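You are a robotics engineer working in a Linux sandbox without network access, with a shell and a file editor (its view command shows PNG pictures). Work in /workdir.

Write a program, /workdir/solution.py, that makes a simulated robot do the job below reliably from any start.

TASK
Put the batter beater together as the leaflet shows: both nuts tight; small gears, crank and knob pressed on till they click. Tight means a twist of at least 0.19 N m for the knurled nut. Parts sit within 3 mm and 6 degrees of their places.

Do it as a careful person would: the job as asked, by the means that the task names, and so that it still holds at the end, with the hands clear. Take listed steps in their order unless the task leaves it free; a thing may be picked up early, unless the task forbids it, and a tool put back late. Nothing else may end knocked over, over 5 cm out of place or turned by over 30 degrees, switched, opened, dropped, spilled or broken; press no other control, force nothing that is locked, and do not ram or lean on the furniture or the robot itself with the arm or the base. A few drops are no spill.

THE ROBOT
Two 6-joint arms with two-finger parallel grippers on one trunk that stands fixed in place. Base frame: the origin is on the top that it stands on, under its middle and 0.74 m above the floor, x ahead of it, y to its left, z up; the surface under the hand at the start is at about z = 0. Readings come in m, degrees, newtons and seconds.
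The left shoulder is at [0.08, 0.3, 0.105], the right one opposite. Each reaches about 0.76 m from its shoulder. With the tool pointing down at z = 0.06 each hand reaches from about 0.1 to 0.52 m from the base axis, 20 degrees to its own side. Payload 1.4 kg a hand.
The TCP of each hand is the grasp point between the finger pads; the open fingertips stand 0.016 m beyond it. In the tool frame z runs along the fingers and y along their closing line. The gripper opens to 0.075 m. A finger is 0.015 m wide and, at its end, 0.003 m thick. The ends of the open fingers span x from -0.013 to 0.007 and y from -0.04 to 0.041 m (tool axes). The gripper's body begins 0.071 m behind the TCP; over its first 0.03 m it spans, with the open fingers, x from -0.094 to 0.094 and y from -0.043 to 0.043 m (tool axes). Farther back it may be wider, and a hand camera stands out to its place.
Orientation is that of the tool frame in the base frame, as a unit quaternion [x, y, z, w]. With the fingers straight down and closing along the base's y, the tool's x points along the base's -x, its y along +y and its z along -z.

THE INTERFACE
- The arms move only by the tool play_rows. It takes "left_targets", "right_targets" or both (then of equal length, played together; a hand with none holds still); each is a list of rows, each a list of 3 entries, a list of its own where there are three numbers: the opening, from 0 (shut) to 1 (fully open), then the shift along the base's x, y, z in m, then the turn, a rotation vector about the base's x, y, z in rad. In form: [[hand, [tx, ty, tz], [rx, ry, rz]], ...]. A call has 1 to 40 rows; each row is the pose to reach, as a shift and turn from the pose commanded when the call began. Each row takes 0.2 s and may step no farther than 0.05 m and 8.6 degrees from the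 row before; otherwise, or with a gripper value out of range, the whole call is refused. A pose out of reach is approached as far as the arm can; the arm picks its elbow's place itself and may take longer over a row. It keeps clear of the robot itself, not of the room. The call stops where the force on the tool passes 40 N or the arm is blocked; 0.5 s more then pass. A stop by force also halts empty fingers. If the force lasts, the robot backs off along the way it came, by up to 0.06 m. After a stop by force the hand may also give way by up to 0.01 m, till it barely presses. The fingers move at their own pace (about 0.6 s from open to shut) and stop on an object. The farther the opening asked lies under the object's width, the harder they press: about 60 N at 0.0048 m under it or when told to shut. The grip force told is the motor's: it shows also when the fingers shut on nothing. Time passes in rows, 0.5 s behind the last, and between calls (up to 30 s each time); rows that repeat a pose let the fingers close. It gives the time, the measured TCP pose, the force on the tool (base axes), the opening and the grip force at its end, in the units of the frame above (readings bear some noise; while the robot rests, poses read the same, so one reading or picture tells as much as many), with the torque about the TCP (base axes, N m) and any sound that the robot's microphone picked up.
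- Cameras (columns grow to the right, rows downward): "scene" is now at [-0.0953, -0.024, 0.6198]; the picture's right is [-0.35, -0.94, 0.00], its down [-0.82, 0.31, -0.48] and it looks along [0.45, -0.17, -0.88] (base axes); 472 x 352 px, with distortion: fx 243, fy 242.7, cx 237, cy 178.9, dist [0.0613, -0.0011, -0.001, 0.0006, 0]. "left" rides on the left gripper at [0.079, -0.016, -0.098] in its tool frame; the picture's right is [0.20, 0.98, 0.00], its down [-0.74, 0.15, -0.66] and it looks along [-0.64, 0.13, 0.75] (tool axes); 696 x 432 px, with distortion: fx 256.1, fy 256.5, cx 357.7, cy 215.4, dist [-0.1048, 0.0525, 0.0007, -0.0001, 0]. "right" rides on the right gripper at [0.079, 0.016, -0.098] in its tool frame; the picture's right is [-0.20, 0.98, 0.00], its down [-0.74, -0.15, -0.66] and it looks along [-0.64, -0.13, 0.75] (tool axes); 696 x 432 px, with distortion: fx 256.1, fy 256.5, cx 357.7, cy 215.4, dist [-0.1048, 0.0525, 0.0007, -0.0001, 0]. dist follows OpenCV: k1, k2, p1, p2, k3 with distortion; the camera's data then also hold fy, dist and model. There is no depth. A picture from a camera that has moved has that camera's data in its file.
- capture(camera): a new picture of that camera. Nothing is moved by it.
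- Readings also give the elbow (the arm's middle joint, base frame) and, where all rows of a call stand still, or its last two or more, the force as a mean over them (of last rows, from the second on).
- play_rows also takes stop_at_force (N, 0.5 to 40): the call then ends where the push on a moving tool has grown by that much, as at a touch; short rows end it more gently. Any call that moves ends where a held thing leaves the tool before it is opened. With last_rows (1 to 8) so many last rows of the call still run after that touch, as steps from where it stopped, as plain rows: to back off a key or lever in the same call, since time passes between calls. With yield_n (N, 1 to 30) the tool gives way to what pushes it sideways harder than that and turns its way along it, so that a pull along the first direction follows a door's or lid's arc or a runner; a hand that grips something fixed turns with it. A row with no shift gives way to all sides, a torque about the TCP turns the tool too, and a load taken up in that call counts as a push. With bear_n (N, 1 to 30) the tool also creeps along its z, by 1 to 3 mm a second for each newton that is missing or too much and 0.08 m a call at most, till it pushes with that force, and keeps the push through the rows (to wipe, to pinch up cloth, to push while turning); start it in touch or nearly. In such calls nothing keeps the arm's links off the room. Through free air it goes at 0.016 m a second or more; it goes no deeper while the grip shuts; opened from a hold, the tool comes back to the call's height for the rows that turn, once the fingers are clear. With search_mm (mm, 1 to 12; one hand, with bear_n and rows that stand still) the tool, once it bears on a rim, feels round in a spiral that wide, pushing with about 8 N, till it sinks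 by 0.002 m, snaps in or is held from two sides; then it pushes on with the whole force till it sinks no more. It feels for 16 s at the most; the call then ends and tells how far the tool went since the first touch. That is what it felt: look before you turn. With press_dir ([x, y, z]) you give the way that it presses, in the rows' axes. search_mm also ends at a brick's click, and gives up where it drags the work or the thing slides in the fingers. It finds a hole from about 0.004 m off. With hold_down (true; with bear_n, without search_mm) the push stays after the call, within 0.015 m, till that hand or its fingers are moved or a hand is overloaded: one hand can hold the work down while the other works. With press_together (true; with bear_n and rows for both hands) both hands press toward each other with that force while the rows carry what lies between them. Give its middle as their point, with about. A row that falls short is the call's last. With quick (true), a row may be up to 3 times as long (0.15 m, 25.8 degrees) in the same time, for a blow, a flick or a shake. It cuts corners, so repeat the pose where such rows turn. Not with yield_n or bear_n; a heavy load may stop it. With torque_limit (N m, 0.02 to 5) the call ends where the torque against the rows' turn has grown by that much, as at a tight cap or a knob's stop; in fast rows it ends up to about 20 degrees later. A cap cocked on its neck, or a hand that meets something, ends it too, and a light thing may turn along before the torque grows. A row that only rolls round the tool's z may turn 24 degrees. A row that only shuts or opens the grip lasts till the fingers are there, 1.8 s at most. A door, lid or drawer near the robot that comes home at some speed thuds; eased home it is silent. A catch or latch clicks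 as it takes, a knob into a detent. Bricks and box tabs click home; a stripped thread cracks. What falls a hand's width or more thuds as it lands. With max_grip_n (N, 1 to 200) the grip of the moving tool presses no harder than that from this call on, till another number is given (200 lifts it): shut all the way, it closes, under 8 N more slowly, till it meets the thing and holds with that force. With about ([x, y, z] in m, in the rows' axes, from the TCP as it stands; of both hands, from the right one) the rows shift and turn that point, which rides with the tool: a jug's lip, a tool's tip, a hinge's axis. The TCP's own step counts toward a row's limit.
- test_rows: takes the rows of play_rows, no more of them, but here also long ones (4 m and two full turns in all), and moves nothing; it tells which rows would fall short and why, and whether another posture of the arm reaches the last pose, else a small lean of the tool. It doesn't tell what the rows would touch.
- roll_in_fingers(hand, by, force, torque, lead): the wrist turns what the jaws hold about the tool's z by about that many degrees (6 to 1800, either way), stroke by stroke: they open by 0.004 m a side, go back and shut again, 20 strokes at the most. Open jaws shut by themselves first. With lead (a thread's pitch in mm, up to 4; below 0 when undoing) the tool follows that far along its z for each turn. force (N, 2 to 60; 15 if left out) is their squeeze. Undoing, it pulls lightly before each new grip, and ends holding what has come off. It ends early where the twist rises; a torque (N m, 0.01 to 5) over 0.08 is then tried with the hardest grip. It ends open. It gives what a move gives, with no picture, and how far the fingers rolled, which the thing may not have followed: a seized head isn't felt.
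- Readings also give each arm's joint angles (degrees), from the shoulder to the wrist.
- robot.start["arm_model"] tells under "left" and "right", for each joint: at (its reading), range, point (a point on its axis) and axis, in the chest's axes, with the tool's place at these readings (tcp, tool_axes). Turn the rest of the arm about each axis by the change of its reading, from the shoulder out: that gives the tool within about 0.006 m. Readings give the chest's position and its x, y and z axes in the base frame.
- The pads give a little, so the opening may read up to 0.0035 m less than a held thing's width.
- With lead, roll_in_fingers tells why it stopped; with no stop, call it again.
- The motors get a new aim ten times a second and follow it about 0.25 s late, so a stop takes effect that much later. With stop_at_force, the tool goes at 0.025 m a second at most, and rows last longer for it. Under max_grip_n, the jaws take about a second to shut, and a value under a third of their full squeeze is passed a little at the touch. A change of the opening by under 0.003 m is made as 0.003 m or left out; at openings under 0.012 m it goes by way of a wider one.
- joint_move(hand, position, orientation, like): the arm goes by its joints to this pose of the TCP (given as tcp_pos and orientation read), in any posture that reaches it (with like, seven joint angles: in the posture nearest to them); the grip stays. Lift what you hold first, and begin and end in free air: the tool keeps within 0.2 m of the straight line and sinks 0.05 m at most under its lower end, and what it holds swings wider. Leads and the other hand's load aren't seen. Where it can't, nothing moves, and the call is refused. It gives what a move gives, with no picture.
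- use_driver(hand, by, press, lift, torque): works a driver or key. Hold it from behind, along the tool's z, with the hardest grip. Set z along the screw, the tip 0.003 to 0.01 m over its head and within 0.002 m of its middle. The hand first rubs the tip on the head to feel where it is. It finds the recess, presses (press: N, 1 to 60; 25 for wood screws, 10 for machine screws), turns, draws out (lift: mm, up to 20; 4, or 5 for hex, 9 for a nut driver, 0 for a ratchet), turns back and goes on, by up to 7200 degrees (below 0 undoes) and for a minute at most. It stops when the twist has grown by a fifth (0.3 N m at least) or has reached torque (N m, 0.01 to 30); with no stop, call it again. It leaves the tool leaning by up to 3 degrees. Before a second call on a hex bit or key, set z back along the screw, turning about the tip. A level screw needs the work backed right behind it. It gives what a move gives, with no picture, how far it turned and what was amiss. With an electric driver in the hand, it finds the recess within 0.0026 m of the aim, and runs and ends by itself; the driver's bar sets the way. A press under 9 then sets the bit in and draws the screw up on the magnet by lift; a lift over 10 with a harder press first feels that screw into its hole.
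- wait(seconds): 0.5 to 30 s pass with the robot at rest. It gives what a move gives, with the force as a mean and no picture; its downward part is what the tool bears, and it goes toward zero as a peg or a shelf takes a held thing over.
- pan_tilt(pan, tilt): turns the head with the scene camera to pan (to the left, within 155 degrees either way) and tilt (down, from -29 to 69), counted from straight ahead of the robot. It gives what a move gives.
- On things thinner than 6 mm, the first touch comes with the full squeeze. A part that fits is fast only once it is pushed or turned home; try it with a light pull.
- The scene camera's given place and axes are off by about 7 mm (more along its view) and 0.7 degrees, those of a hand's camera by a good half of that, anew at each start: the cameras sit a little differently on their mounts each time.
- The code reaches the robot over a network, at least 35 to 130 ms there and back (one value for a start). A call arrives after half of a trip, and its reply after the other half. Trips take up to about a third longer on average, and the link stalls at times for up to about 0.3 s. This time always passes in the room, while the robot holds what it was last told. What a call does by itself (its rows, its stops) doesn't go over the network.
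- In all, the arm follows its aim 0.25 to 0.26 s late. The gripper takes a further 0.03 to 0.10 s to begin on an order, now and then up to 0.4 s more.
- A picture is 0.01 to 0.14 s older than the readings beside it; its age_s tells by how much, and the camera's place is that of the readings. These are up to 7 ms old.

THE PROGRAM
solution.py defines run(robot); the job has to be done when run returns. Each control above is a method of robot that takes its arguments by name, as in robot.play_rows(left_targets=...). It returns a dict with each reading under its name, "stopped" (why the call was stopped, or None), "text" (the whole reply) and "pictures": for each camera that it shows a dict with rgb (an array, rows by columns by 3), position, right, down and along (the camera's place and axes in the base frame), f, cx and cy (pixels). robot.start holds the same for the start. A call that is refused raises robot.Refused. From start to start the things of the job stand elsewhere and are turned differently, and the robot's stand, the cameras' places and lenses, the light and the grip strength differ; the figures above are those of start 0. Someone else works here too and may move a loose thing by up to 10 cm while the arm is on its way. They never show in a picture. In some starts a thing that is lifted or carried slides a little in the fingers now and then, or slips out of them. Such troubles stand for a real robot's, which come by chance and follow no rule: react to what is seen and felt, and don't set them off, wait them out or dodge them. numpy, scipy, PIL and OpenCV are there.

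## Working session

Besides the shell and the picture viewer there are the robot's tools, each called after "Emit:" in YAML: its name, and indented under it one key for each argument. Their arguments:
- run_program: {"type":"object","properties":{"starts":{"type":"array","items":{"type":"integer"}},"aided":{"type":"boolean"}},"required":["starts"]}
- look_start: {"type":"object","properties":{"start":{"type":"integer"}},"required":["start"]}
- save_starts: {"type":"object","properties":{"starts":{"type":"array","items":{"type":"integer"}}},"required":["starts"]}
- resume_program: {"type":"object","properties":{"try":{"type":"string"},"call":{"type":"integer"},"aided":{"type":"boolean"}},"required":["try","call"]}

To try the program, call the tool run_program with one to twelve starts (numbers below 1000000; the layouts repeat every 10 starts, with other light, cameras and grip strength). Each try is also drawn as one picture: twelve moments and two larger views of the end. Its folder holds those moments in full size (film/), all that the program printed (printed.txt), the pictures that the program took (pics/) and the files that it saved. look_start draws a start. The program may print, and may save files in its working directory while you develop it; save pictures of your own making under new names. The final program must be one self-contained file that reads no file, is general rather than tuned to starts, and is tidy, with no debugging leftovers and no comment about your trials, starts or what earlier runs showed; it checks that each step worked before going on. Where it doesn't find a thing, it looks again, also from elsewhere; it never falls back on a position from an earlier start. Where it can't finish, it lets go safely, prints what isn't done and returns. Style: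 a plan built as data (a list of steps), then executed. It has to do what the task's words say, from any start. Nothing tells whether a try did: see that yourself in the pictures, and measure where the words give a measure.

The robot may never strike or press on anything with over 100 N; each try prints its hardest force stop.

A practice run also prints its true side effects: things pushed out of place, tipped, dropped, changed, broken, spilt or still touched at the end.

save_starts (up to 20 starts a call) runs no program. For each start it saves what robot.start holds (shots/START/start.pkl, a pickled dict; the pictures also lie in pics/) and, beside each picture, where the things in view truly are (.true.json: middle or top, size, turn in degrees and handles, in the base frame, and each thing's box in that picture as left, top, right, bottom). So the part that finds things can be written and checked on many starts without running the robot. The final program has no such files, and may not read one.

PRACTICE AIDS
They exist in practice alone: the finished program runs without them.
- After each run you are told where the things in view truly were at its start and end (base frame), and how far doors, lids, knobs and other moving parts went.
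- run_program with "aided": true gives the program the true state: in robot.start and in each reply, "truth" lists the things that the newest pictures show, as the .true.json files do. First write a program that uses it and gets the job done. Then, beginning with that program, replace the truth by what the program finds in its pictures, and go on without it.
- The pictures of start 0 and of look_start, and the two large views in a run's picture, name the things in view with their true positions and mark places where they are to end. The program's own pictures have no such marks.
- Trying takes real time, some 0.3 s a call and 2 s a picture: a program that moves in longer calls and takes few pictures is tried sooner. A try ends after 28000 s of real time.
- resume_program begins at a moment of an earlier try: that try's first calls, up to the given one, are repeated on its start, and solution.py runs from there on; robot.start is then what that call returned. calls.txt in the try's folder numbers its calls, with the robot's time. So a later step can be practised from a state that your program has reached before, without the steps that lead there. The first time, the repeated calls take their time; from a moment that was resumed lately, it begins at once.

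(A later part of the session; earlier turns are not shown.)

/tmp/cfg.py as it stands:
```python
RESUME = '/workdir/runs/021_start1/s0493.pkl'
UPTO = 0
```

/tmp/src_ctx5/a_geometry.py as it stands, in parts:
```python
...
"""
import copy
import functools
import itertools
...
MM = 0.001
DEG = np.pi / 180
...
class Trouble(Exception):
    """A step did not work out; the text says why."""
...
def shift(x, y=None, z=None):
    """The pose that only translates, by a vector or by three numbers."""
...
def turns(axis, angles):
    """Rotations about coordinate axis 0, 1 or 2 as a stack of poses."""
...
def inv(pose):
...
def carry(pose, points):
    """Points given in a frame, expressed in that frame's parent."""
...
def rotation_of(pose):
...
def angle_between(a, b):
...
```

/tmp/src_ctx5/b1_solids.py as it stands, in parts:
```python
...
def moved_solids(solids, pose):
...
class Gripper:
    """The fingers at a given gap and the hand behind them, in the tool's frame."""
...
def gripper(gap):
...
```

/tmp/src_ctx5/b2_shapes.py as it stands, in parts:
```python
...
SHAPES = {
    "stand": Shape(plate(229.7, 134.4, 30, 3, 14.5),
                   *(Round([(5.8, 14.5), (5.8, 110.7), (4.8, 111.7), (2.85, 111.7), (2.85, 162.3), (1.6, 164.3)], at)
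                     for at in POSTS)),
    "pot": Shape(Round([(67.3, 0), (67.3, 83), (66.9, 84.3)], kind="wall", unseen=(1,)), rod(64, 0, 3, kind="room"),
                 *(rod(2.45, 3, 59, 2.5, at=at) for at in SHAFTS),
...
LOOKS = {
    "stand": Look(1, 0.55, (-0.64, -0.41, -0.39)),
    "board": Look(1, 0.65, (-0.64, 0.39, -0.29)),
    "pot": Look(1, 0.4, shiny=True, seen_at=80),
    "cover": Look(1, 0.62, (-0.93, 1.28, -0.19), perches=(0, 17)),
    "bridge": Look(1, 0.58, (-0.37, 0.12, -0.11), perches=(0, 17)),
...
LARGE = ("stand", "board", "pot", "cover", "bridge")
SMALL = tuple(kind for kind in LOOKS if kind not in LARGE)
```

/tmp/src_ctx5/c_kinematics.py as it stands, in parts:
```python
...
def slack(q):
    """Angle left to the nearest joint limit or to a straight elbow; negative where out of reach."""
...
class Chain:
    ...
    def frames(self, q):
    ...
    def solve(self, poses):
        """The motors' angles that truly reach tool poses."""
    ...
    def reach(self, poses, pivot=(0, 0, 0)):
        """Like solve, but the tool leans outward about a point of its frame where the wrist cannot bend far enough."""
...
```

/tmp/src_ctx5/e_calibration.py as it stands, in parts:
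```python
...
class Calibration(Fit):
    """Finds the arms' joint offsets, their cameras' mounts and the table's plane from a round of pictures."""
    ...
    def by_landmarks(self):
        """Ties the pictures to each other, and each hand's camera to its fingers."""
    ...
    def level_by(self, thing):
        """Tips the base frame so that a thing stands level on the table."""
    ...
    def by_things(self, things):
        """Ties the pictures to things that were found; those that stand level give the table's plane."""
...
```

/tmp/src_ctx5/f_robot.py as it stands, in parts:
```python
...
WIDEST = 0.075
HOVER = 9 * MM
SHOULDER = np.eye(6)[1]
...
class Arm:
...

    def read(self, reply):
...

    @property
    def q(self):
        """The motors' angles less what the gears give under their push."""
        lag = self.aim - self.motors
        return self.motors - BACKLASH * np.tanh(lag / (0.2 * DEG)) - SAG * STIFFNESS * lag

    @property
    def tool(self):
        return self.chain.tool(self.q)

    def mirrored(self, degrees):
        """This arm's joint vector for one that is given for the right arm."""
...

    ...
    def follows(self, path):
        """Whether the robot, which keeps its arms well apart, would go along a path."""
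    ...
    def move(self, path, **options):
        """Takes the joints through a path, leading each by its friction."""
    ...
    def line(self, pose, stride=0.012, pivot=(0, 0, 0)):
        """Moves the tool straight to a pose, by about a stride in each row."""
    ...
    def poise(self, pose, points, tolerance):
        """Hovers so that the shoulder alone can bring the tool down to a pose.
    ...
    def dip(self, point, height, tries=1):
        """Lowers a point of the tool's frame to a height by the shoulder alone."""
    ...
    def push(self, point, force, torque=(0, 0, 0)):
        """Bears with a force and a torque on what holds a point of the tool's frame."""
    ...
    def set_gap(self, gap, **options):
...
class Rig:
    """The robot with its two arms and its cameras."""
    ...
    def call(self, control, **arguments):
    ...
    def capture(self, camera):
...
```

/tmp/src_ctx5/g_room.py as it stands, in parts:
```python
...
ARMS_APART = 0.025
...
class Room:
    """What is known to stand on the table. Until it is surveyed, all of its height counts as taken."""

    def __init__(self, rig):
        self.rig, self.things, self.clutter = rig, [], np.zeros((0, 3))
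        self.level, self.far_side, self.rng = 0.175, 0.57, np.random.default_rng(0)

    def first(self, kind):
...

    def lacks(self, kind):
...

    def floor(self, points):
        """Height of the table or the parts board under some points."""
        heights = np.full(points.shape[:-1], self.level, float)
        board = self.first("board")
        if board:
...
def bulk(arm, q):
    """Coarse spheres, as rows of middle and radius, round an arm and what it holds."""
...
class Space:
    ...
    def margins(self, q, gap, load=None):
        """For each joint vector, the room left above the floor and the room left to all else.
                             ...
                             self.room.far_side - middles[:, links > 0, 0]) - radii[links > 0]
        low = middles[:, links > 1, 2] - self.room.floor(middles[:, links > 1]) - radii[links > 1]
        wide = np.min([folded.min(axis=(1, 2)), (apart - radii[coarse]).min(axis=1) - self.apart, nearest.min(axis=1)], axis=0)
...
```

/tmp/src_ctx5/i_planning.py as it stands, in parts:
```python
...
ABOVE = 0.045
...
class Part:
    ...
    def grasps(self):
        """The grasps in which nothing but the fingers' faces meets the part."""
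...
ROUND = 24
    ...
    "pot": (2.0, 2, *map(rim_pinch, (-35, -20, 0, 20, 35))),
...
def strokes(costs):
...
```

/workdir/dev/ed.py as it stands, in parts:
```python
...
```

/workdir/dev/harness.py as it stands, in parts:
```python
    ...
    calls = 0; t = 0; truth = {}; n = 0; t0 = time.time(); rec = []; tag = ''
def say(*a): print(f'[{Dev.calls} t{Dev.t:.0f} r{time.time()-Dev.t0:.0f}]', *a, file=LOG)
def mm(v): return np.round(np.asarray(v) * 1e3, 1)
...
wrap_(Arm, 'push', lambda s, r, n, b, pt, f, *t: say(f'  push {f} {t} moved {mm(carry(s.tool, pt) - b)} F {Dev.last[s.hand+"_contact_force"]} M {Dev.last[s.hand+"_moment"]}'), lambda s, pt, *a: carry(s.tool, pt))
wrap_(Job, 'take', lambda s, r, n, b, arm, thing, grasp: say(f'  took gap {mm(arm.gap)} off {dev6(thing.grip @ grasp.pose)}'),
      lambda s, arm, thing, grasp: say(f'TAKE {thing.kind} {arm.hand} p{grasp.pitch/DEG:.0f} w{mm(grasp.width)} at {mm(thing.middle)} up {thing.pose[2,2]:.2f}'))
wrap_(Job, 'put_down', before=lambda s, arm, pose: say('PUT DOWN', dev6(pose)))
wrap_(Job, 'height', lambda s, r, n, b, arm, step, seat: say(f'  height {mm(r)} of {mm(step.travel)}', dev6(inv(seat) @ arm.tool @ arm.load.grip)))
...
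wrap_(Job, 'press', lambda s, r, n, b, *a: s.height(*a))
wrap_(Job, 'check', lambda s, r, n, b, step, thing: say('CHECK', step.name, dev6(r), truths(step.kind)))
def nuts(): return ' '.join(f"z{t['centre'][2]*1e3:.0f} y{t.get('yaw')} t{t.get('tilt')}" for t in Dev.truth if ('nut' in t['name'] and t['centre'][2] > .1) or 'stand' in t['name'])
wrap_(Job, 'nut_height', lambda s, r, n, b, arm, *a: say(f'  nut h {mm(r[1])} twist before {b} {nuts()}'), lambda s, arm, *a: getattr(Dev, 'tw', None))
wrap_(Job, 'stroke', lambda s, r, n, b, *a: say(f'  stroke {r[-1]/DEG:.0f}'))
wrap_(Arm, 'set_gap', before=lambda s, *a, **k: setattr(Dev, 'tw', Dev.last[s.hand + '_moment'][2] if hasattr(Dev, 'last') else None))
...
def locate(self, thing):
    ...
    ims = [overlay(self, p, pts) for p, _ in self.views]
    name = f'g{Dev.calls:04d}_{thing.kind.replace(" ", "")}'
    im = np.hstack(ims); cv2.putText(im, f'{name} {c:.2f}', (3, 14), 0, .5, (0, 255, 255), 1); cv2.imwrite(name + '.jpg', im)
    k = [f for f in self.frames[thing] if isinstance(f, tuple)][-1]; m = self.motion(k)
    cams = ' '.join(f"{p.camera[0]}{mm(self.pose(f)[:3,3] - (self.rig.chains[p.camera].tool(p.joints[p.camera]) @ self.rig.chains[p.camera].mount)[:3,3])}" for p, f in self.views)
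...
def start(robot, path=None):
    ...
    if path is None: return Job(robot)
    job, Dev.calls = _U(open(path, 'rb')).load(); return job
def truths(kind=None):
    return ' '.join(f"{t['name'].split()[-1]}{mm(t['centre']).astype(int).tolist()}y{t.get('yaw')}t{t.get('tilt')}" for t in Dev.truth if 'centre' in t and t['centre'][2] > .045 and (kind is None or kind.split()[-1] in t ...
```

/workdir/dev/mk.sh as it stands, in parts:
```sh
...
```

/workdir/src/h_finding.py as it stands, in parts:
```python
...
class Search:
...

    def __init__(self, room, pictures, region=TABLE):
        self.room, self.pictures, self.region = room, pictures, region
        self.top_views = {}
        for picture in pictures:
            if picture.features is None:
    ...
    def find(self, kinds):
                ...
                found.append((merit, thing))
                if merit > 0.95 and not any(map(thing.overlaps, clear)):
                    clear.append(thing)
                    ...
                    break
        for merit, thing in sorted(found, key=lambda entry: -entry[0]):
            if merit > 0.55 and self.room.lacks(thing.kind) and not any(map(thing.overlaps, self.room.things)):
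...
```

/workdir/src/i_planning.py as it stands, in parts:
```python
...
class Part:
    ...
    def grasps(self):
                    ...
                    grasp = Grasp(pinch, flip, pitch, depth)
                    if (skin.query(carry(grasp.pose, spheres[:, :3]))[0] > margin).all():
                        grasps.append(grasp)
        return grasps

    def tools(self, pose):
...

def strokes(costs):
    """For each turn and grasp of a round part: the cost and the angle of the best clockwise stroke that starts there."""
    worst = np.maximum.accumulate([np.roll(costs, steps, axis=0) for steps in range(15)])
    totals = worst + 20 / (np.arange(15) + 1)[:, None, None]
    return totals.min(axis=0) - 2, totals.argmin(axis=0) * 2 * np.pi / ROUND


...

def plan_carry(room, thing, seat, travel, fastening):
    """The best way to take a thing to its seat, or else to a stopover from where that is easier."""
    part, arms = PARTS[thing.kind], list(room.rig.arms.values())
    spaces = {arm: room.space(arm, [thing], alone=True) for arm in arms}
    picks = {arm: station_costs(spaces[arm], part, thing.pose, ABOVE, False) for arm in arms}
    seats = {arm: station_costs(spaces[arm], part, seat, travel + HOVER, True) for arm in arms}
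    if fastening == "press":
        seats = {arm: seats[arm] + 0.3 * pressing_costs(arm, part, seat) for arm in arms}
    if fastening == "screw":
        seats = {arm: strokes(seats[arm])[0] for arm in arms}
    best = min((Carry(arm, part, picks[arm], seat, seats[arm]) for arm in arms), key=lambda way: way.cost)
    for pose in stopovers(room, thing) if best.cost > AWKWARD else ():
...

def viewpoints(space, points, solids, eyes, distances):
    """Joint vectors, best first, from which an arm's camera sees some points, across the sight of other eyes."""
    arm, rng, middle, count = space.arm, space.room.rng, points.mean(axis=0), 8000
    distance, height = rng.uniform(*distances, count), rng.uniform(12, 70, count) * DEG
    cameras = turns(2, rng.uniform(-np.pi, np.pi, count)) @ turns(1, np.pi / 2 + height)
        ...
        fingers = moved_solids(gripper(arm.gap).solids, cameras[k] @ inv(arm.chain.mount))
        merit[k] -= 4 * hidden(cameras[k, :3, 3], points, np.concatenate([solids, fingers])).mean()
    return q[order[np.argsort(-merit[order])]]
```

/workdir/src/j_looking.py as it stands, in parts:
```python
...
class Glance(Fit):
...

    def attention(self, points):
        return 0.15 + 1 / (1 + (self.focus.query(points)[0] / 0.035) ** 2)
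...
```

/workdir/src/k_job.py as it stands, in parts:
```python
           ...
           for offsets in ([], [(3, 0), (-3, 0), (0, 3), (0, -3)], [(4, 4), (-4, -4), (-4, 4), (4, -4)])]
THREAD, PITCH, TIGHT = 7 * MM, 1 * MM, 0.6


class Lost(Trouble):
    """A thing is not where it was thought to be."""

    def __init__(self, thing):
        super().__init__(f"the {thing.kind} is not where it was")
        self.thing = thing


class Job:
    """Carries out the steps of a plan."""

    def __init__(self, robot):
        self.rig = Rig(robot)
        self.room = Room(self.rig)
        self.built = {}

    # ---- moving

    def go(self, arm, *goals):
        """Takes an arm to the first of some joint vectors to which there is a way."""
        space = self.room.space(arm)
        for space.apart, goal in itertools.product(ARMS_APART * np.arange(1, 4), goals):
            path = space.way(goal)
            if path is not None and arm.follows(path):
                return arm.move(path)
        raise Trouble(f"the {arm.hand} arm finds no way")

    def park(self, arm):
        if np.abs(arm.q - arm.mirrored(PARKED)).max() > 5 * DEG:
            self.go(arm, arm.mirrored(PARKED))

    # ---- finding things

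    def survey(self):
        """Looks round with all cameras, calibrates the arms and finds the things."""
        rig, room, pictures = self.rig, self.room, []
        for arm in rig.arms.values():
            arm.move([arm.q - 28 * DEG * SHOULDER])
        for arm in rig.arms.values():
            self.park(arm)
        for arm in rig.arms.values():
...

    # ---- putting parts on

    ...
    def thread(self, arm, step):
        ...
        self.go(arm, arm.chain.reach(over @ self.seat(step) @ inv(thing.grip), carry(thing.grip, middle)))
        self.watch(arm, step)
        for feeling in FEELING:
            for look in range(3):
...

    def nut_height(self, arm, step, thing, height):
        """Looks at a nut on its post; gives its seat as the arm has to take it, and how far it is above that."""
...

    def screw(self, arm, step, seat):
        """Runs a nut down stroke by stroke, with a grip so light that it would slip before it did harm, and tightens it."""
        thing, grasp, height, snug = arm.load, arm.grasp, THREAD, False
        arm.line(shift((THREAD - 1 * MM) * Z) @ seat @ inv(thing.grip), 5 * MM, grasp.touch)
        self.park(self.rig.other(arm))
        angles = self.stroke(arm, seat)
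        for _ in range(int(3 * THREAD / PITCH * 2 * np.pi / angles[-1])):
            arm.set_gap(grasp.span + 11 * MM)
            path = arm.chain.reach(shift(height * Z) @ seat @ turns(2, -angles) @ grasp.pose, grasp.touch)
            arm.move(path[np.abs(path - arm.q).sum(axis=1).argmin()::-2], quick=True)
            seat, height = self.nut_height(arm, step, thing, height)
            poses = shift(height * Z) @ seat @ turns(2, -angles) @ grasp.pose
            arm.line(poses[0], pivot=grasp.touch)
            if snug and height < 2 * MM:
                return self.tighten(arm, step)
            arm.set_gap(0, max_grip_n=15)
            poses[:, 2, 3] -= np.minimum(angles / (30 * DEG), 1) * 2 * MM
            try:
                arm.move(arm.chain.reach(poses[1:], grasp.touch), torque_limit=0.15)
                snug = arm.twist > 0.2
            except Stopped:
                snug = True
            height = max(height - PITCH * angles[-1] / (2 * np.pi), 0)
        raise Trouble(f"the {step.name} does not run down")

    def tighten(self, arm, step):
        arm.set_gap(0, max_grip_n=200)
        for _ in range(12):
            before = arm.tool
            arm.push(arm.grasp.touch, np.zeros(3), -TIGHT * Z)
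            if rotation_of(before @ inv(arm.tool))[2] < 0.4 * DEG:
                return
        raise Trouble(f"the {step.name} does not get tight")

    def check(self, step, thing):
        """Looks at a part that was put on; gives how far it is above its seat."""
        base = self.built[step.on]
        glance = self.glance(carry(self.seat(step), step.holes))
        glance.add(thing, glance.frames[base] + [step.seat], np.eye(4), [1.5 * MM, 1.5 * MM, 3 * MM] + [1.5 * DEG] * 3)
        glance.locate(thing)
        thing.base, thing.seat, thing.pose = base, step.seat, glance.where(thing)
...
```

```bash
cd /workdir; PYTHONPATH=dev python3 - <<'E'
from ed import sub
# ---- room
g='g_room.py'
sub(g,'''    """What is known to stand on the table. Until it is surveyed, all of its height counts as taken."""
''','''    """What is known to stand on the table. While things are looked for, all room up to some height counts as taken."""
''')
sub(g,'''        self.level, self.far_side, self.rng = 0.175, 0.57, np.random.default_rng(0)
''','''        self.unseen, self.far_side, self.rng = 0.175, 0.57, np.random.default_rng(0)
        self.missed = []
''')
sub(g,'''    def floor(self, points):
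        """Height of the table or the parts board under some points."""
        heights = np.full(points.shape[:-1], self.level, float)
''','''    def loose(self, kind):
        return [thing for thing in self.things if thing.kind == kind and thing.base is None]

    def credit(self, thing):
        """Below 1 where a thing of this kind was looked for in vain before."""
        return 0.75 ** sum(other.kind == thing.kind and np.linalg.norm(other.middle - thing.middle) < 0.02 for other in self.missed)

    def floor(self, points):
        """Height of the table or the parts board under some points."""
        heights = np.zeros(points.shape[:-1])
''')
sub(g,'''self.room.floor(middles[:, links > 1]) - radii''','''np.maximum(self.room.floor(middles[:, links > 1]), self.room.unseen) - radii''')
# ---- finding
h='h_finding.py'
sub(h,'''    def __init__(self, room, pictures, region=TABLE):
        self.room, self.pictures, self.region = room, pictures, region
        self.top_views = {}
''','''    def __init__(self, room, pictures):
        self.room, self.pictures, self.top_views = room, pictures, {}
''')
sub(h,'self.region','TABLE',0)
sub(h,'''                if merit > 0.95 and not any''','''                if merit * self.room.credit(thing) > 0.92 and not any''')
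sub(h,'''key=lambda entry: -entry[0]):''','''key=lambda entry: -entry[0] * self.room.credit(entry[1])):''')
# ---- planning
p='i_planning.py'
sub(p,'''                    if (skin.query(carry(grasp.pose, spheres[:, :3]))[0] > margin).all():
                        grasps.append(grasp)
        return grasps
''','''                    leeway = self.leeway(grasp)
                    if leeway > 0.5 * MM and (skin.query(carry(grasp.pose, spheres[:, :3]))[0] > margin).all():
                        grasp.cost += 2 * np.exp(-leeway / (1.5 * MM))
                        grasps.append(grasp)
        return grasps

    def leeway(self, grasp):
        """How far the fingers' faces may be off before they shut on a wider place of the part."""
        x, y, z = (carry(inv(grasp.pose), self.shape.cloud) - Gripper.MIDDLE).T
        back, inner = (np.interp(-z, -Gripper.SECTIONS[:, 0], Gripper.SECTIONS[:, column]) for column in (1, 2))
        proud = np.abs(y) - grasp.width / 2 - inner
        return np.max([z - 16 * MM, x - 6 * MM, back - x], axis=0)[(proud > 1.5 * MM) & (proud < 8 * MM)].min(initial=1)

    def distrust(self, failed):
        """Makes grasps that are like one that failed less likely to be chosen."""
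        for grasp in self.grasps:
            grasp.cost += (grasp.width == failed.width) * np.exp(-((grasp.pitch - failed.pitch) / (15 * DEG)) ** 2)
''')
sub(p,'''def plan_carry(room, thing, seat, travel, fastening):
    """The best way to take a thing to its seat, or else to a stopover from where that is easier."""
    part, arms = PARTS[thing.kind], list(room.rig.arms.values())
    spaces = {arm: room.space(arm, [thing], alone=True) for arm in arms}
    picks = {arm: station_costs(spaces[arm], part, thing.pose, ABOVE, False) for arm in arms}
    seats = {arm: station_costs(spaces[arm], part, seat, travel + HOVER, True) for arm in arms}
    if fastening == "press":
        seats = {arm: seats[arm] + 0.3 * pressing_costs(arm, part, seat) for arm in arms}
    if fastening == "screw":
        seats = {arm: strokes(seats[arm])[0] for arm in arms}
    best =''','''def seat_costs(space, step, seat):
    """How awkward it is to put a step's part on and fasten it, for each look-alike turn and each grasp."""
    part = PARTS[step.kind]
    costs = station_costs(space, part, seat, step.travel + HOVER, True)
    if step.fastening == "press":
        return costs + 0.3 * pressing_costs(space.arm, part, seat)
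    return stroke_costs(costs) if step.fastening == "screw" else costs


def plan_hold(room, thing, step):
    """The best way to take hold of a part that is on its pins."""
    costs = {arm: seat_costs(room.space(arm, [thing], alone=True), step, thing.pose) for arm in room.rig.arms.values()}
    return min((Carry(arm, PARTS[thing.kind], costs[arm], thing.pose, costs[arm]) for arm in costs), key=lambda way: way.cost)


def plan_carry(room, thing, step, seat):
    """The best way to take a thing to its seat, or else to a stopover from where that is easier."""
    part, arms = PARTS[thing.kind], list(room.rig.arms.values())
    spaces = {arm: room.space(arm, [thing], alone=True) for arm in arms}
    picks = {arm: station_costs(spaces[arm], part, thing.pose, ABOVE, False) for arm in arms}
    seats = {arm: seat_costs(spaces[arm], step, seat) for arm in arms}
    best =''')
sub(p,'''def strokes(costs):
    """For each turn and grasp of a round part: the cost and the angle of the best clockwise stroke that starts there."""
    worst = np.maximum.accumulate([np.roll(costs, steps, axis=0) for steps in range(15)])
    totals = worst + 20 / (np.arange(15) + 1)[:, None, None]
    return totals.min(axis=0) - 2, totals.argmin(axis=0) * 2 * np.pi / ROUND
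''','''def stroke_costs(costs):
    """For each turn and grasp of a round part: the cost of the best clockwise stroke that starts there."""
    worst = np.maximum.accumulate([np.roll(costs, steps, axis=0) for steps in range(15)])
    return (worst + 20 / (np.arange(15) + 1)[:, None, None]).min(axis=0) - 2
''')
sub(p,'''def viewpoints(space, points, solids, eyes, distances):
    """Joint vectors, best first, from which an arm's camera sees some points, across the sight of other eyes."""
''','''def viewpoints(space, points, solids, eyes, distances, elevations):
    """Joint vectors, best first, from which an arm's camera sees some points, across the sight of other eyes."""
''')
sub(p,'rng.uniform(12, 70, count) * DEG','rng.uniform(*elevations, count) * DEG')
sub(p,'''np.concatenate([solids, fingers])''','''np.concatenate([*solids, fingers])''')
# ---- robot
f='f_robot.py'
sub(f,'''    def mirrored(self, degrees):''','''    @property
    def eye(self):
        return (self.tool @ self.chain.mount)[:3, 3]

    def holds(self):
        """Whether the fingers' gap still suits what they have taken."""
        return -min(4 * MM, self.grasp.width / 2) < self.gap - self.grasp.width < 2.5 * MM

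    def mirrored(self, degrees):''')
E
python3 - <<'E'
s=open('/workdir/src/k_job.py').read()
head=s[:s.index('class Lost')]
body='''class Lost(Trouble):
    """A thing is not where it was thought to be."""

    def __init__(self, thing):
        super().__init__(f"the {thing.kind} is not where it was")
        self.thing = thing


class Job:
    """Carries out the steps of a plan.

    built holds the parts that are done, by their steps' names; threaded is a part that is on its pins but not yet home;
    lost are the things that have to be looked for again.
    """

    def __init__(self, robot):
        self.rig = Rig(robot)
        self.room, self.arms = Room(self.rig), list(self.rig.arms.values())
        self.built, self.threaded, self.lost = {}, None, []

    # ---- moving

    def go(self, arm, *goals):
        """Takes an arm to the first of some joint vectors to which there is a way."""
        space = self.room.space(arm)
        for space.apart, goal in itertools.product(ARMS_APART * np.arange(1, 4), goals):
            path = space.way(goal)
            if path is not None and arm.follows(path):
                return arm.move(path)
        raise Trouble(f"the {arm.hand} arm finds no way")

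    def park(self, *arms):
        for arm in sorted(arms, key=lambda arm: -arm.tool[2, 3]):
            if np.abs(arm.q - arm.mirrored(PARKED)).max() > 5 * DEG:
                self.go(arm, arm.mirrored(PARKED))

    # ---- finding things

    def survey(self):
        """Looks round with all cameras, calibrates the arms and finds the things."""
        rig, room, pictures = self.rig, self.room, []
        for arm in self.arms:
            arm.move([arm.q - 28 * DEG * SHOULDER])
        self.park(*self.arms)
        for arm in self.arms:
            for degrees in SURVEY:
                path = room.space(arm).way(arm.mirrored(degrees))
                if path is not None:
                    arm.move(path)
                    pictures.append(rig.capture(arm.hand))
            self.park(arm)
        pictures += self.head_pictures()
        room.unseen, room.far_side = 0, 0.72
        calibration = Calibration(rig.chains, pictures)
        calibration.by_landmarks()
        Search(room, pictures).find(["stand"])
        if not room.lacks("stand"):
            calibration.level_by(room.first("stand"))
        for kinds in (LARGE, SMALL, SMALL):
            if any(map(room.lacks, kinds)):
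                Search(room, pictures).find(kinds)
                calibration.by_things(room.things)
        room.clutter = Search(room, pictures).clutter(calibration.landmarks.points([picture.pose for picture in pictures]))

    def head_pictures(self):
        for pan, tilt in ((-28, 58), (28, 58), (0, 55)):
            self.rig.call("pan_tilt", pan=pan, tilt=tilt)
            yield self.rig.capture("scene")

    def look_for(self, kinds, near=()):
        """Looks for missing things from new viewpoints: closely round some places, and over the whole table."""
        room, pictures = self.room, []
        self.park(*self.arms)
        room.unseen = max(SHAPES[kind].height for kind in kinds) + (0.05 if "stand" in kinds else 0)
        try:
            for arm in self.arms:
                spots = [((x, arm.chain.side * y, 0), 0.3) for x, y in LOOKOUTS] + [(place, 0.19) for place in near] * 3
                for number, (spot, distance) in enumerate(spots):
                    eyes = [picture.pose[:3, 3] for picture in pictures[-1 - number % 2:]]
                    views = viewpoints(room.space(arm), spot * (X + Y) + 0.4 * distance * RING, [], eyes, (distance, distance + 0.12), (45, 85))
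                    with contextlib.suppress(NoWay):
                        self.go(arm, *views[:3])
                        pictures.append(self.rig.capture(arm.hand))
                self.park(arm)
        finally:
            room.unseen = 0
        for some in (LARGE, SMALL):
            Search(room, pictures).find([kind for kind in some if kind in kinds])

    def find_things(self, needed):
        """Finds again what was lost, and makes sure of the stand and of a loose thing of the kind that is needed."""
        room, stand = self.room, self.built.get("stand")
        gone = self.lost + (list(self.built.values()) if stand in self.lost else [])
        room.things = [thing for thing in room.things if thing not in gone]
        room.missed += [copy.copy(thing) for thing in self.lost]
        for look in range(3):
            kinds = [kind for kind in LOOKS if room.lacks(kind) > sum(thing.kind == kind and thing.base is not None for thing in gone)]
            urgent = room.lacks("stand") or not room.loose(needed)
            if kinds and (urgent or not look and (self.lost or not stand)):
                self.look_for(kinds, [thing.middle for thing in self.lost])
        if room.lacks("stand"):
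            raise Trouble("the stand was not found")
        self.built["stand"], self.lost = room.first("stand"), []
        if stand in gone:
            found = self.built["stand"]
            found.pose = min(found.pose @ turns(2, [0, np.pi]), key=lambda pose: angle_between(pose[:3, 0], stand.pose[:3, 0]))
            for thing in list(self.built.values())[1:]:
                thing.base = found if thing.base is stand else thing.base
                thing.pose = thing.base.pose @ thing.seat
                room.things.append(thing)
        if not room.loose(needed):
            raise Trouble(f"no {needed} was found")

    def watch(self, watcher, step, rise):
        """Brings an arm's camera to where it sees a step's pins at some height, also past what the other arm holds."""
        arm, seat = self.rig.other(watcher), self.seat(step)
        tips = carry(shift(rise * Z) @ seat, step.holes)
        points = (tips[:, None, None] + 0.009 * RING[:, None] + np.array([-0.009, 0.004])[:, None] * Z).reshape(-1, 3)
        solids = [moved_solids(other.shape.solids, other.pose) for other in self.built.values()]
        solids.append(moved_solids(gripper(arm.gap).solids, arm.tool))
        space = self.room.space(watcher, besides=arm.load and carry(arm.tool @ arm.load.grip, arm.load.shape.sparse))
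        if arm.load:
            solids.append(moved_solids(arm.load.shape.solids, arm.tool @ arm.load.grip))
            sweep = arm.chain.reach(np.array([shift(height * Z) @ seat @ inv(arm.load.grip) for height in (0, step.travel + 0.03)]))
            space.robot = np.vstack([space.robot] + [bulk(arm, q) for q in sweep if slack(q) > 0])
        near = 0.09 + 0.6 * np.ptp(tips, axis=0).max()
        self.go(watcher, *viewpoints(space, points, solids, [arm.eye], (near, near + 0.14), (12, 70))[:6])

    def seat(self, step):
        return self.built[step.on].pose @ step.seat

    def glance(self, pictures, focus):
        """Some pictures, fitted to the beater as far as it is built."""
        glance = Glance(self.rig, pictures, focus)
        glance.add_built(list(self.built.values()))
        return glance

    def pictures(self, *arms):
        return [self.rig.capture(arm.hand) for arm in arms]

    def held(self, arm, glance, doubt):
        """Finds in a glance how a part lies in the fingers; looks wider if it seems to have slid."""
        thing, fits = arm.load, []
        if not arm.holds():
            raise Lost(thing)
        for doubt, handicap in ((doubt, 0), (5, 0.12), (10, 0.2)):
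            fit = glance.copy()
            fit.add_held(arm, doubt)
            fits.append((fit.locate(thing) - handicap, fit))
            if fits[-1][0] > 0.75:
                break
        clearness, fit = max(fits, key=lambda entry: entry[0])
        if clearness < 0.2:
            raise Lost(thing)
        thing.grip = inv(arm.tool) @ fit.where(thing, arm)
        return fit

    def sight(self, arm, step):
        """Looks at a held part and its pins; gives its seat as the arm has to take it."""
        glance = self.glance(self.pictures(*self.arms), carry(arm.tool @ arm.load.grip, step.holes))
        glance = self.held(arm, glance, 1.5)
        if max(glance.clearness(thing) for thing in self.built.values() if thing.kind in LARGE) < 0.45:
            raise Lost(self.built["stand"])
        for other in self.built.values():
            other.pose = glance.where(other)
        return glance.where(self.built[step.on], arm) @ step.seat

    def gauge(self, step, pictures, heights, play):
        """Finds the threaded part near one of some heights above its seat; gives its true height and the glance."""
        thing, base, fits = self.threaded, self.built[step.on], []
        glance = self.glance(pictures, carry(self.seat(step), step.holes))
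        for height in heights:
            fit = glance.copy()
            fit.add(thing, fit.frames[base] + [step.seat @ shift(height * Z)], np.eye(4), np.array([MM, MM, 2.5 * MM, DEG, DEG, DEG]) * play)
            fits.append((fit.locate(thing), fit))
        clearness, fit = max(fits, key=lambda entry: entry[0])
        if clearness < 0.5:
            raise Lost(thing)
        thing.pose = fit.where(thing)
        return (inv(fit.where(base) @ step.seat) @ thing.pose)[2, 3], fit

    def is_home(self, step):
        """Whether the threaded part is down on its seat; looks from other sides too if it does not show."""
        thing = self.threaded
        heights = np.arange(0, np.clip(thing.pose[2, 3] - self.seat(step)[2, 3], 0, step.travel) + 4 * MM, 7 * MM)
        for watcher in (None, *self.arms):
            with contextlib.suppress(Lost, NoWay):
                if watcher:
                    self.watch(watcher, step, thing.shape.height)
                    heights = np.arange(0, step.travel, 7 * MM)
                return self.gauge(step, self.pictures(*self.arms), heights, 1.4)[0] < HOME
        self.threaded = None
        raise Lost(thing)

    # ---- handling parts

    def take(self, way, thing):
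        """Goes over a thing, looks at it and shuts the fingers on it."""
        arm, grasp = way.arm, way.grasp
        self.park(self.rig.other(arm))
        thing.pose, arm.grasp = thing.pose @ way.relabel, grasp
        space = self.room.space(arm, [thing], alone=True)
        q = arm.chain.solve(thing.pose @ grasp.pose)[None]
        gaps = grasp.span + np.array([14, 11, 8, 6]) * MM
        spare = np.array([space.margins(q, gap)[1, 0] for gap in gaps])
        arm.set_gap(min(gaps[spare >= min(spare[-1], 4 * MM) - 0.5 * MM][0], WIDEST))
        self.go(arm, arm.chain.reach(shift(ABOVE * Z) @ thing.pose @ grasp.pose))
        glance = Glance(self.rig, self.pictures(arm), carry(thing.pose @ grasp.pose, [grasp.touch]))
        if thing is self.threaded:
            glance.add_built(list(self.built.values()))
        glance.add_lying(thing, 3 * MM)
        if glance.locate(thing) < 0.55:
            raise Lost(thing)
        thing.pose, pose = glance.where(thing), glance.where(thing, arm)
        arm.line(shift(1.5 * HOVER * Z) @ pose @ grasp.pose)
        arm.poise(pose @ grasp.pose, grasp.touch[None], 1.2 * MM)
        arm.dip(grasp.touch, carry(pose @ grasp.pose, grasp.touch)[2], 3)
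        arm.set_gap(0, max_grip_n=HARDEST)
        grip = inv(arm.tool) @ pose
        if not arm.holds():
            arm.set_gap(max(grasp.span, arm.gap) + 8 * MM)
            arm.line(shift(ABOVE * Z) @ arm.tool)
            raise Lost(thing)
        thing.grip = shift((grasp.touch - carry(grip @ grasp.pose, grasp.touch)) * Y) @ grip
        arm.load, arm.bias = thing, np.zeros(6)

    def lift(self, arm):
        """Lifts what an arm has taken, and looks how it lies in the fingers."""
        arm.line(shift(ABOVE * Z) @ arm.tool)
        self.held(arm, Glance(self.rig, self.pictures(arm), carry(arm.tool, [arm.grasp.touch])), 2)

    def let_go(self, arm):
        """Takes the strain off an arm, opens its fingers and lifts it clear."""
        thing = arm.load
        with contextlib.suppress(Trouble):
            arm.push(arm.grasp.touch, -2 * Z)
        arm.load, arm.bias, thing.grip, thing.pose = None, np.zeros(6), None, arm.tool @ thing.grip
        arm.set_gap(max(arm.grasp.span, arm.gap) + 9 * MM)
        arm.line(shift(ABOVE * Z) @ arm.tool)

    def put_down(self, arm, pose):
        thing = arm.load
        self.go(arm, arm.chain.reach(shift(ABOVE * Z) @ pose @ inv(thing.grip)))
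        arm.line(shift(4 * MM * Z) @ pose @ inv(thing.grip))
        arm.line(shift(-2.5 * MM * Z) @ pose @ inv(thing.grip), 2 * MM)
        self.let_go(arm)
        thing.pose = pose

    def free_hands(self):
        """Leaves a threaded part on its pins and puts any other back where it was; notes one that has slipped out."""
        for arm in (arm for arm in self.arms if arm.load):
            thing = arm.load
            if thing is self.threaded:
                self.let_go(arm)
            elif arm.holds():
                with contextlib.suppress(Trouble):
                    arm.line(shift(0.02 * Z) @ arm.tool)
                self.put_down(arm, thing.pose)
            else:
                self.lost = list({*self.lost, thing})
                self.let_go(arm)

    def fetch(self, step):
        """Takes up the part for a step in a grasp that suits its seat, putting it down in between if need be."""
        things = self.room.loose(step.kind)
        for _ in range(4):
            way, thing = min(((plan_carry(self.room, thing, step, self.seat(step)), thing) for thing in things),
                             key=lambda option: option[0].cost)
            if np.isinf(way.cost):
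                break
            self.take(way, thing)
            self.lift(way.arm)
            if way.last:
                return way.arm
            self.put_down(way.arm, way.end)
            things = [thing]
        raise Lost(thing)

    def retake(self, step):
        """Takes hold again of the part that is on its pins but not home."""
        way = plan_hold(self.room, self.threaded, step)
        if np.isinf(way.cost):
            raise Trouble(f"the {step.name} cannot be taken again")
        self.take(way, self.threaded)
        with contextlib.suppress(NoWay):
            self.watch(self.rig.other(way.arm), step, step.travel)
        return way.arm

'''
rest=s[s.index('    # ---- putting parts on'):]
rest=rest.replace("        self.watch(arm, step)\n","        self.watch(self.rig.other(arm), step, step.travel)\n")
rest=rest[:rest.index('    def nut_height')]+'''    def screw(self, arm, step, seat):
        """Runs a nut down stroke by stroke, with a grip so light that it would slip before it did harm, and tightens it."""
        thing, grasp, height, snug = arm.load, arm.grasp, min(self.height(arm, step, seat), THREAD), False
        arm.line(shift((height - 1 * MM) * Z) @ seat @ inv(thing.grip), 5 * MM, grasp.touch)
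        self.park(self.rig.other(arm))
        angles = self.stroke(arm, seat)
        for _ in range(int(2 * THREAD / PITCH * 2 * np.pi / angles[-1])):
            arm.set_gap(grasp.span + 11 * MM)
            path = arm.chain.reach(shift(height * Z) @ seat @ turns(2, -angles) @ grasp.pose, grasp.touch)
            arm.move(path[np.abs(path - arm.q).sum(axis=1).argmin()::-2], quick=True)
            height, glance = self.gauge(step, self.pictures(arm), [height], 0.5)
            seat = glance.where(self.built[step.on], arm) @ step.seat
            poses = shift(height * Z) @ seat @ turns(2, -angles) @ grasp.pose
            arm.line(poses[0], pivot=grasp.touch)
            poses[:, 2, 3] -= np.minimum(angles / (30 * DEG), 1) * 2 * MM
            path = arm.chain.reach(poses[1:], grasp.touch)
            if snug and height < HOME:
                return self.tighten(arm, step, path)
            arm.set_gap(0, max_grip_n=15)
            try:
                arm.move(path, torque_limit=0.15)
                snug = arm.twist > 0.2
            except Stopped:
                snug = True
            height = max(height - PITCH * angles[-1] / (2 * np.pi), 0)
        raise Trouble(f"the {step.name} does not run down")

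    def tighten(self, arm, step, path):
        arm.set_gap(0, max_grip_n=HARDEST)
        for q in path[:10]:
            arm.move([q])

    # ---- whole steps

    def attempt(self, step):
        """One go at a step, from wherever the last one has left its part."""
        if self.threaded:
            self.is_home(step)
            arm = self.retake(step)
            seat = self.sight(arm, step)
        else:
            arm, self.rig.heard = self.fetch(step), ""
            seat = self.thread(arm, step)
            self.threaded = arm.load
        {None: self.lower, "press": self.press, "screw": self.screw}[step.fastening](arm, step, seat)
        self.let_go(arm)
        if not self.is_home(step):
            raise Trouble(f"the {step.name} is not down on its seat")
        thing, self.threaded = self.threaded, None
        thing.base, thing.seat, self.built[step.name] = self.built[step.on], step.seat, thing

    def do(self, step):
        """Tries a step till it is seen to be done."""
        for _ in range(TRIES):
            for arm in self.arms:
                arm.grasp = arm.load and arm.grasp
            try:
                self.free_hands()
                self.find_things(step.kind)
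                return self.attempt(step)
            except (Trouble, ValueError) as trouble:
                print(f"{step.name}: {trouble}")
                if isinstance(trouble, Lost) and trouble.thing is not self.threaded:
                    self.lost = list({*self.lost, trouble.thing})
                for arm in (arm for arm in self.arms if arm.grasp):
                    PARTS[step.kind].distrust(arm.grasp)
        raise Trouble(f"the {step.name} could not be put on")

    def finish(self):
        """Empties the hands and takes them away from the work."""
        for action in (self.free_hands, *(functools.partial(self.park, arm) for arm in self.arms * 2)):
            with contextlib.suppress(Trouble, ValueError):
                action()
'''
head=head.replace('THREAD, PITCH, TIGHT = 7 * MM, 1 * MM, 0.6','''LOOKOUTS = ((0.2, 0.05), (0.42, 0.05), (0.45, 0.28), (0.42, 0.48), (0.22, 0.45), (0.3, 0.25))
RING = carry(turns(2, np.arange(8) * np.pi / 4), X)
THREAD, PITCH, HOME = 7 * MM, 1 * MM, 2.2 * MM
HARDEST = 200
TRIES = 7''')
open('/workdir/src/k_job.py','w').write(head+body+rest)
E
PYTHONPATH=dev python3 - <<'E'
from ed import sub
sub('k_job.py','''class Lost(Trouble):''','''class NoWay(Trouble):
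    """An arm cannot get to where it is wanted."""


class Lost(Trouble):''')
sub('k_job.py','raise Trouble(f"the {arm.hand} arm finds no way")','raise NoWay(f"the {arm.hand} arm finds no way")')
sub('a_geometry.py','import copy\n','import contextlib\nimport copy\n')
sub('j_looking.py','''    def attention(self, points):''','''    def copy(self):
        twin = copy.copy(self)
        for name in ("x", "things", "frames", "unknowns", "numbers"):
            setattr(twin, name, getattr(self, name).copy())
        return twin

    def attention(self, points):''')
E
cat >> src/l_plan.py <<'E'


def run(robot):
    job = Job(robot)
    try:
        job.survey()
        for step in PLAN:
            job.do(step)
    except (Trouble, ValueError) as trouble:
        print(f"Stopping: {trouble}.")
    job.finish()
    undone = [step.name for step in PLAN if step.name not in job.built]
    print(f"Not done: {', '.join(undone)}." if undone else "The batter beater is put together.")
E
dev/build.sh; python3 - <<'E'
import sys; sys.path.insert(0,'/workdir/dev')
from st import *
for kind in PARTS: print(kind,len(PARTS[kind].grasps), [(round(g.pitch/DEG),float(mm(g.width)),round(float(g.cost),1)) for g in PARTS[kind].grasps if kind in('knob','small gear') and -100*DEG<g.pitch<100*DEG and (kind!='knob' or g.width<.02)])
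E
```

```text
pot 46 []
beater 123 []
bridge 296 []
small gear 19 [(-50, 14.8, 1.5), (-50, 14.8, 1.3), (-40, 14.8, 0.9), (-40, 14.8, 1.3), (-30, 14.8, 0.8), (-30, 14.8, 1.0), (-20, 14.8, 0.6), (-20, 14.8, 0.6), (-10, 14.8, 0.4), (-10, 14.8, 0.6), (0, 14.8, 0.3), (0, 14.8, 0.3), (10, 14.8, 0.4), (10, 14.8, 0.7), (20, 14.8, 0.8), (20, 14.8, 1.1), (30, 14.8, 1.1), (40, 14.8, 1.6), (50, 14.8, 1.5)]
drive gear 56 []
sleeve 58 []
cover 300 []
nut 29 []
crank 292 []
knob 85 [(-90, 17.6, 1.4), (-90, 17.6, 1.4), (-80, 17.6, 1.4), (-80, 17.6, 1.3), (-70, 17.6, 1.2), (-70, 17.6, 1.4), (-60, 17.6, 1.4), (90, 17.6, 2.6)]
```

```bash
cd /workdir; PYTHONPATH=dev python3 - <<'E'
from ed import sub
k='k_job.py'
sub(k,'''        if self.threaded:
            self.is_home(step)
            arm = self.retake(step)
            seat = self.sight(arm, step)
        else:
            arm, self.rig.heard = self.fetch(step), ""
            seat = self.thread(arm, step)
            self.threaded = arm.load
        {None: self.lower, "press": self.press, "screw": self.screw}[step.fastening](arm, step, seat)
        self.let_go(arm)
''','''        if not self.threaded:
            arm, self.rig.heard = self.fetch(step), ""
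            self.fasten(arm, step, self.thread(arm, step))
        elif not self.is_home(step) or step.fastening:
            arm = self.retake(step)
            self.fasten(arm, step, self.sight(arm, step))
''')
sub(k,'''    def attempt(self, step):''','''    def fasten(self, arm, step, seat):
        self.threaded = arm.load
        {None: self.lower, "press": self.press, "screw": self.screw}[step.fastening](arm, step, seat)
        self.let_go(arm)

    def attempt(self, step):''')
sub(k,'''                self.lost = list({*self.lost, thing})
                self.let_go(arm)
''','''                self.lost = list({*self.lost, thing})
                with contextlib.suppress(Trouble):
                    self.let_go(arm)
''')
h='/workdir/dev/harness.py'
sub(h,'''wrap_(Job, 'take', lambda s, r, n, b, arm, thing, grasp: say(f'  took gap {mm(arm.gap)} off {dev6(thing.grip @ grasp.pose)}'),
      lambda s, arm, thing, grasp: say(f'TAKE {thing.kind} {arm.hand} p{grasp.pitch/DEG:.0f} w{mm(grasp.width)} at {mm(thing.middle)} up {thing.pose[2,2]:.2f}'))
''','''wrap_(Job, 'take', lambda s, r, n, b, way, thing: say(f'  took gap {mm(way.arm.gap)} N {Dev.last[way.arm.hand+"_grip_force"]} off {dev6(thing.grip @ way.grasp.pose)}'),
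      lambda s, way, thing: say(f'TAKE {thing.kind} {way.arm.hand} p{way.grasp.pitch/DEG:.0f} w{mm(way.grasp.width)} c{way.cost:.1f} at {mm(thing.middle)} up {thing.pose[2,2]:.2f}'))
wrap_(Arm, 'holds', lambda s, r, n, b: r or say('  NOT HELD gap', mm(s.gap)))
wrap_(Job, 'look_for', lambda s, r, n, b, kinds, *a: say('  LOOKED', n, 'calls; lacks', [k for k in LOOKS if s.room.lacks(k)], [(t.kind, mm(t.middle).tolist(), round(t.pose[2, 2], 2)) for k in kinds for t in s.room.loose(k)]), lambda s, kinds, *a: say('LOOK FOR', kinds, a))
wrap_(Job, 'attempt', before=lambda s, step: say('STEP', step.name))
def print(*a): say('PRINT', *a) if 'file' not in a else None
''')
sub(h,"def say(*a): print(f'[{Dev.calls} t{Dev.t:.0f} r{time.time()-Dev.t0:.0f}]', *a, file=LOG)","_print = print\ndef say(*a): _print(f'[{Dev.calls} t{Dev.t:.0f} r{time.time()-Dev.t0:.0f}]', *a, file=LOG)")
sub(h,"def print(*a): say('PRINT', *a) if 'file' not in a else None\n","""def print(*a):
    e = sys.exc_info()[2]
    say('PRINT', *a, '<' + '>'.join(f.name for f in traceback.extract_tb(e) if f.name not in ('g', 'do', 'attempt')) if e else '')
""")
sub(h,"""wrap_(Job, 'check', lambda s, r, n, b, step, thing: say('CHECK', step.name, dev6(r), truths(step.kind)))
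""","""wrap_(Job, 'is_home', lambda s, r, n, b, step: say('CHECK', step.name, r, dev6(inv(s.seat(step)) @ s.threaded.pose), truths(step.kind)[:120]))
""")
sub(h,"""wrap_(Job, 'nut_height', lambda s, r, n, b, arm, *a: say(f'  nut h {mm(r[1])} twist before {b} {nuts()}'), lambda s, arm, *a: getattr(Dev, 'tw', None))
""","""wrap_(Job, 'gauge', lambda s, r, n, b, step, *a: step.kind == 'nut' and say(f'  nut h {mm(r[0])} twist before {b} {nuts()}'), lambda s, *a: getattr(Dev, 'tw', None))
""")
sub(h,"    name = f'g{Dev.calls:04d}_{thing.kind.replace(\" \", \"\")}'\n","    name = f'g{Dev.calls:04d}_{thing.kind.replace(\" \", \"\")}'\n    while os.path.exists(name + '.jpg'): name += '_'\n")
sub(h,"    job, Dev.calls = _U(open(path, 'rb')).load(); return job","""    job, Dev.calls = _U(open(path, 'rb')).load()
    if not hasattr(job, 'arms'): job.arms, job.threaded, job.lost, job.room.unseen, job.room.missed = list(job.rig.arms.values()), None, [], 0, []
    return job""")
E
cat > dev/ex10.py <<'E'
def run(robot):
    job = start(robot, RESUME)
    try:
        if RESUME is None: job.survey(); save(job, 'survey'); say('lacks', [k for k in LOOKS if job.room.lacks(k)])
        for step in PLAN[:UPTO]:
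            if step.name not in job.built: job.do(step); save(job, step.name)
        _print('all done')
    except Exception:
        say(traceback.format_exc()); save(job); _print('failed', step.name)
    job.finish()
E
cat > dev/ex15.py <<'E'
def tighten(job, arm, step, path):
    home, touch = arm.tool, arm.grasp.touch
    def note(tag):
        L = Dev.last; job.rig.capture(arm.hand); h = arm.hand
        say('T', tag, f"grip {L[h+'_grip_force']} gap {mm(arm.gap)} Mz {L[h+'_moment'][2]} F {L[h+'_contact_force']} hand {rotation_of(arm.tool @ inv(home))[2]/DEG:.1f} lag {(arm.aim-arm.motors)/DEG}", nuts())
    for rnd in range(2 if 'first' in step.name else 1):
        if rnd: arm.push(touch, np.zeros(3)); arm.set_gap(.035); arm.line(home, pivot=touch)
        arm.set_gap(0, max_grip_n=HARDEST); note('shut')
        for k, q in enumerate(path[:9]):
            arm.move([q]); note(k)
            if 'crack' in job.rig.heard: return
Job.tighten = tighten
E
cat dev/ex10.py >> dev/ex15.py; dev/mk.sh ex15 14 018_start1/s0320
```

```text
(no output)
```

Emit:
resume_program:
  try: "018_start1"
  call: 320
  aided: true

```text
start 1: the program ran to its end; ended at 1614 s after 523 calls; force stops 0; side effects: none; picture: runs/023_start1/film.png
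truly, at the start (base frame, m): beater stand middle [0.319, -0.069, 0.082], turned -88.0 degrees; beating pot middle [0.271, 0.236, 0.043], turned -119.0 degrees; gear bridge middle [0.432, 0.155, 0.029], turned -90.0 degrees; drive gear middle [0.488, -0.143, 0.023], turned -82.0 degrees; gear cover middle [0.508, 0.155, 0.021], turned -90.0 degrees; wire beater middle [0.359, -0.479, 0.057], turned -35.0 degrees; spacer sleeve middle [0.496, -0.01, 0.011], turned -13.0 degrees; wire beater middle [0.49, -0.48, 0.057], turned -90.0 degrees; spacer sleeve middle [0.461, -0.022, 0.011], turned 178.0 degrees; crank arm middle [0.299, -0.283, 0.017], turned 18.0 degrees; crank knob middle [0.273, -0.392, 0.02], turned 3.0 degrees; small gear middle [0.193, -0.224, 0.009], turned 82.0 degrees; knurled nut middle [0.431, -0.487, 0.006], turned 161.0 degrees; small gear middle [0.154, -0.032, 0.009], turned -40.0 degrees; knurled nut middle [0.202, -0.364, 0.006], turned 43.0 degrees; short divider middle [0.288, -0.602, 0.051], turned 0.0 degrees
truly, at the end (base frame, m): beater stand middle [0.319, -0.069, 0.082], turned -88.0 degrees; beating pot middle [0.32, -0.069, 0.059], turned -88.0 degrees; gear bridge middle [0.319, -0.069, 0.123], turned -88.0 degrees; drive gear middle [0.319, -0.069, 0.142], turned -82.0 degrees; gear cover middle [0.32, -0.069, 0.144], turned -88.0 degrees; wire beater middle [0.32, -0.101, 0.077], turned 37.0 degrees; spacer sleeve middle [0.316, 0.022, 0.129], turned -24.0 degrees; wire beater middle [0.319, -0.037, 0.077], turned -31.0 degrees; crank arm middle [0.322, -0.096, 0.17], turned -84.0 degrees; crank knob middle [0.325, -0.126, 0.187], turned 157.0 degrees; knurled nut middle [0.323, -0.161, 0.154], turned -171.0 degrees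; knurled nut middle [0.315, 0.023, 0.154], turned 32.0 degrees; short divider middle [0.288, -0.602, 0.051], turned 0.0 degrees; short divider middle [0.288, -0.644, 0.051], turned 0.0 degrees; short divider middle [0.288, -0.686, 0.051], turned 0.0 degrees; beater parts board middle [0.373, -0.318, 0.018], turned -90.0 degrees
all done
```

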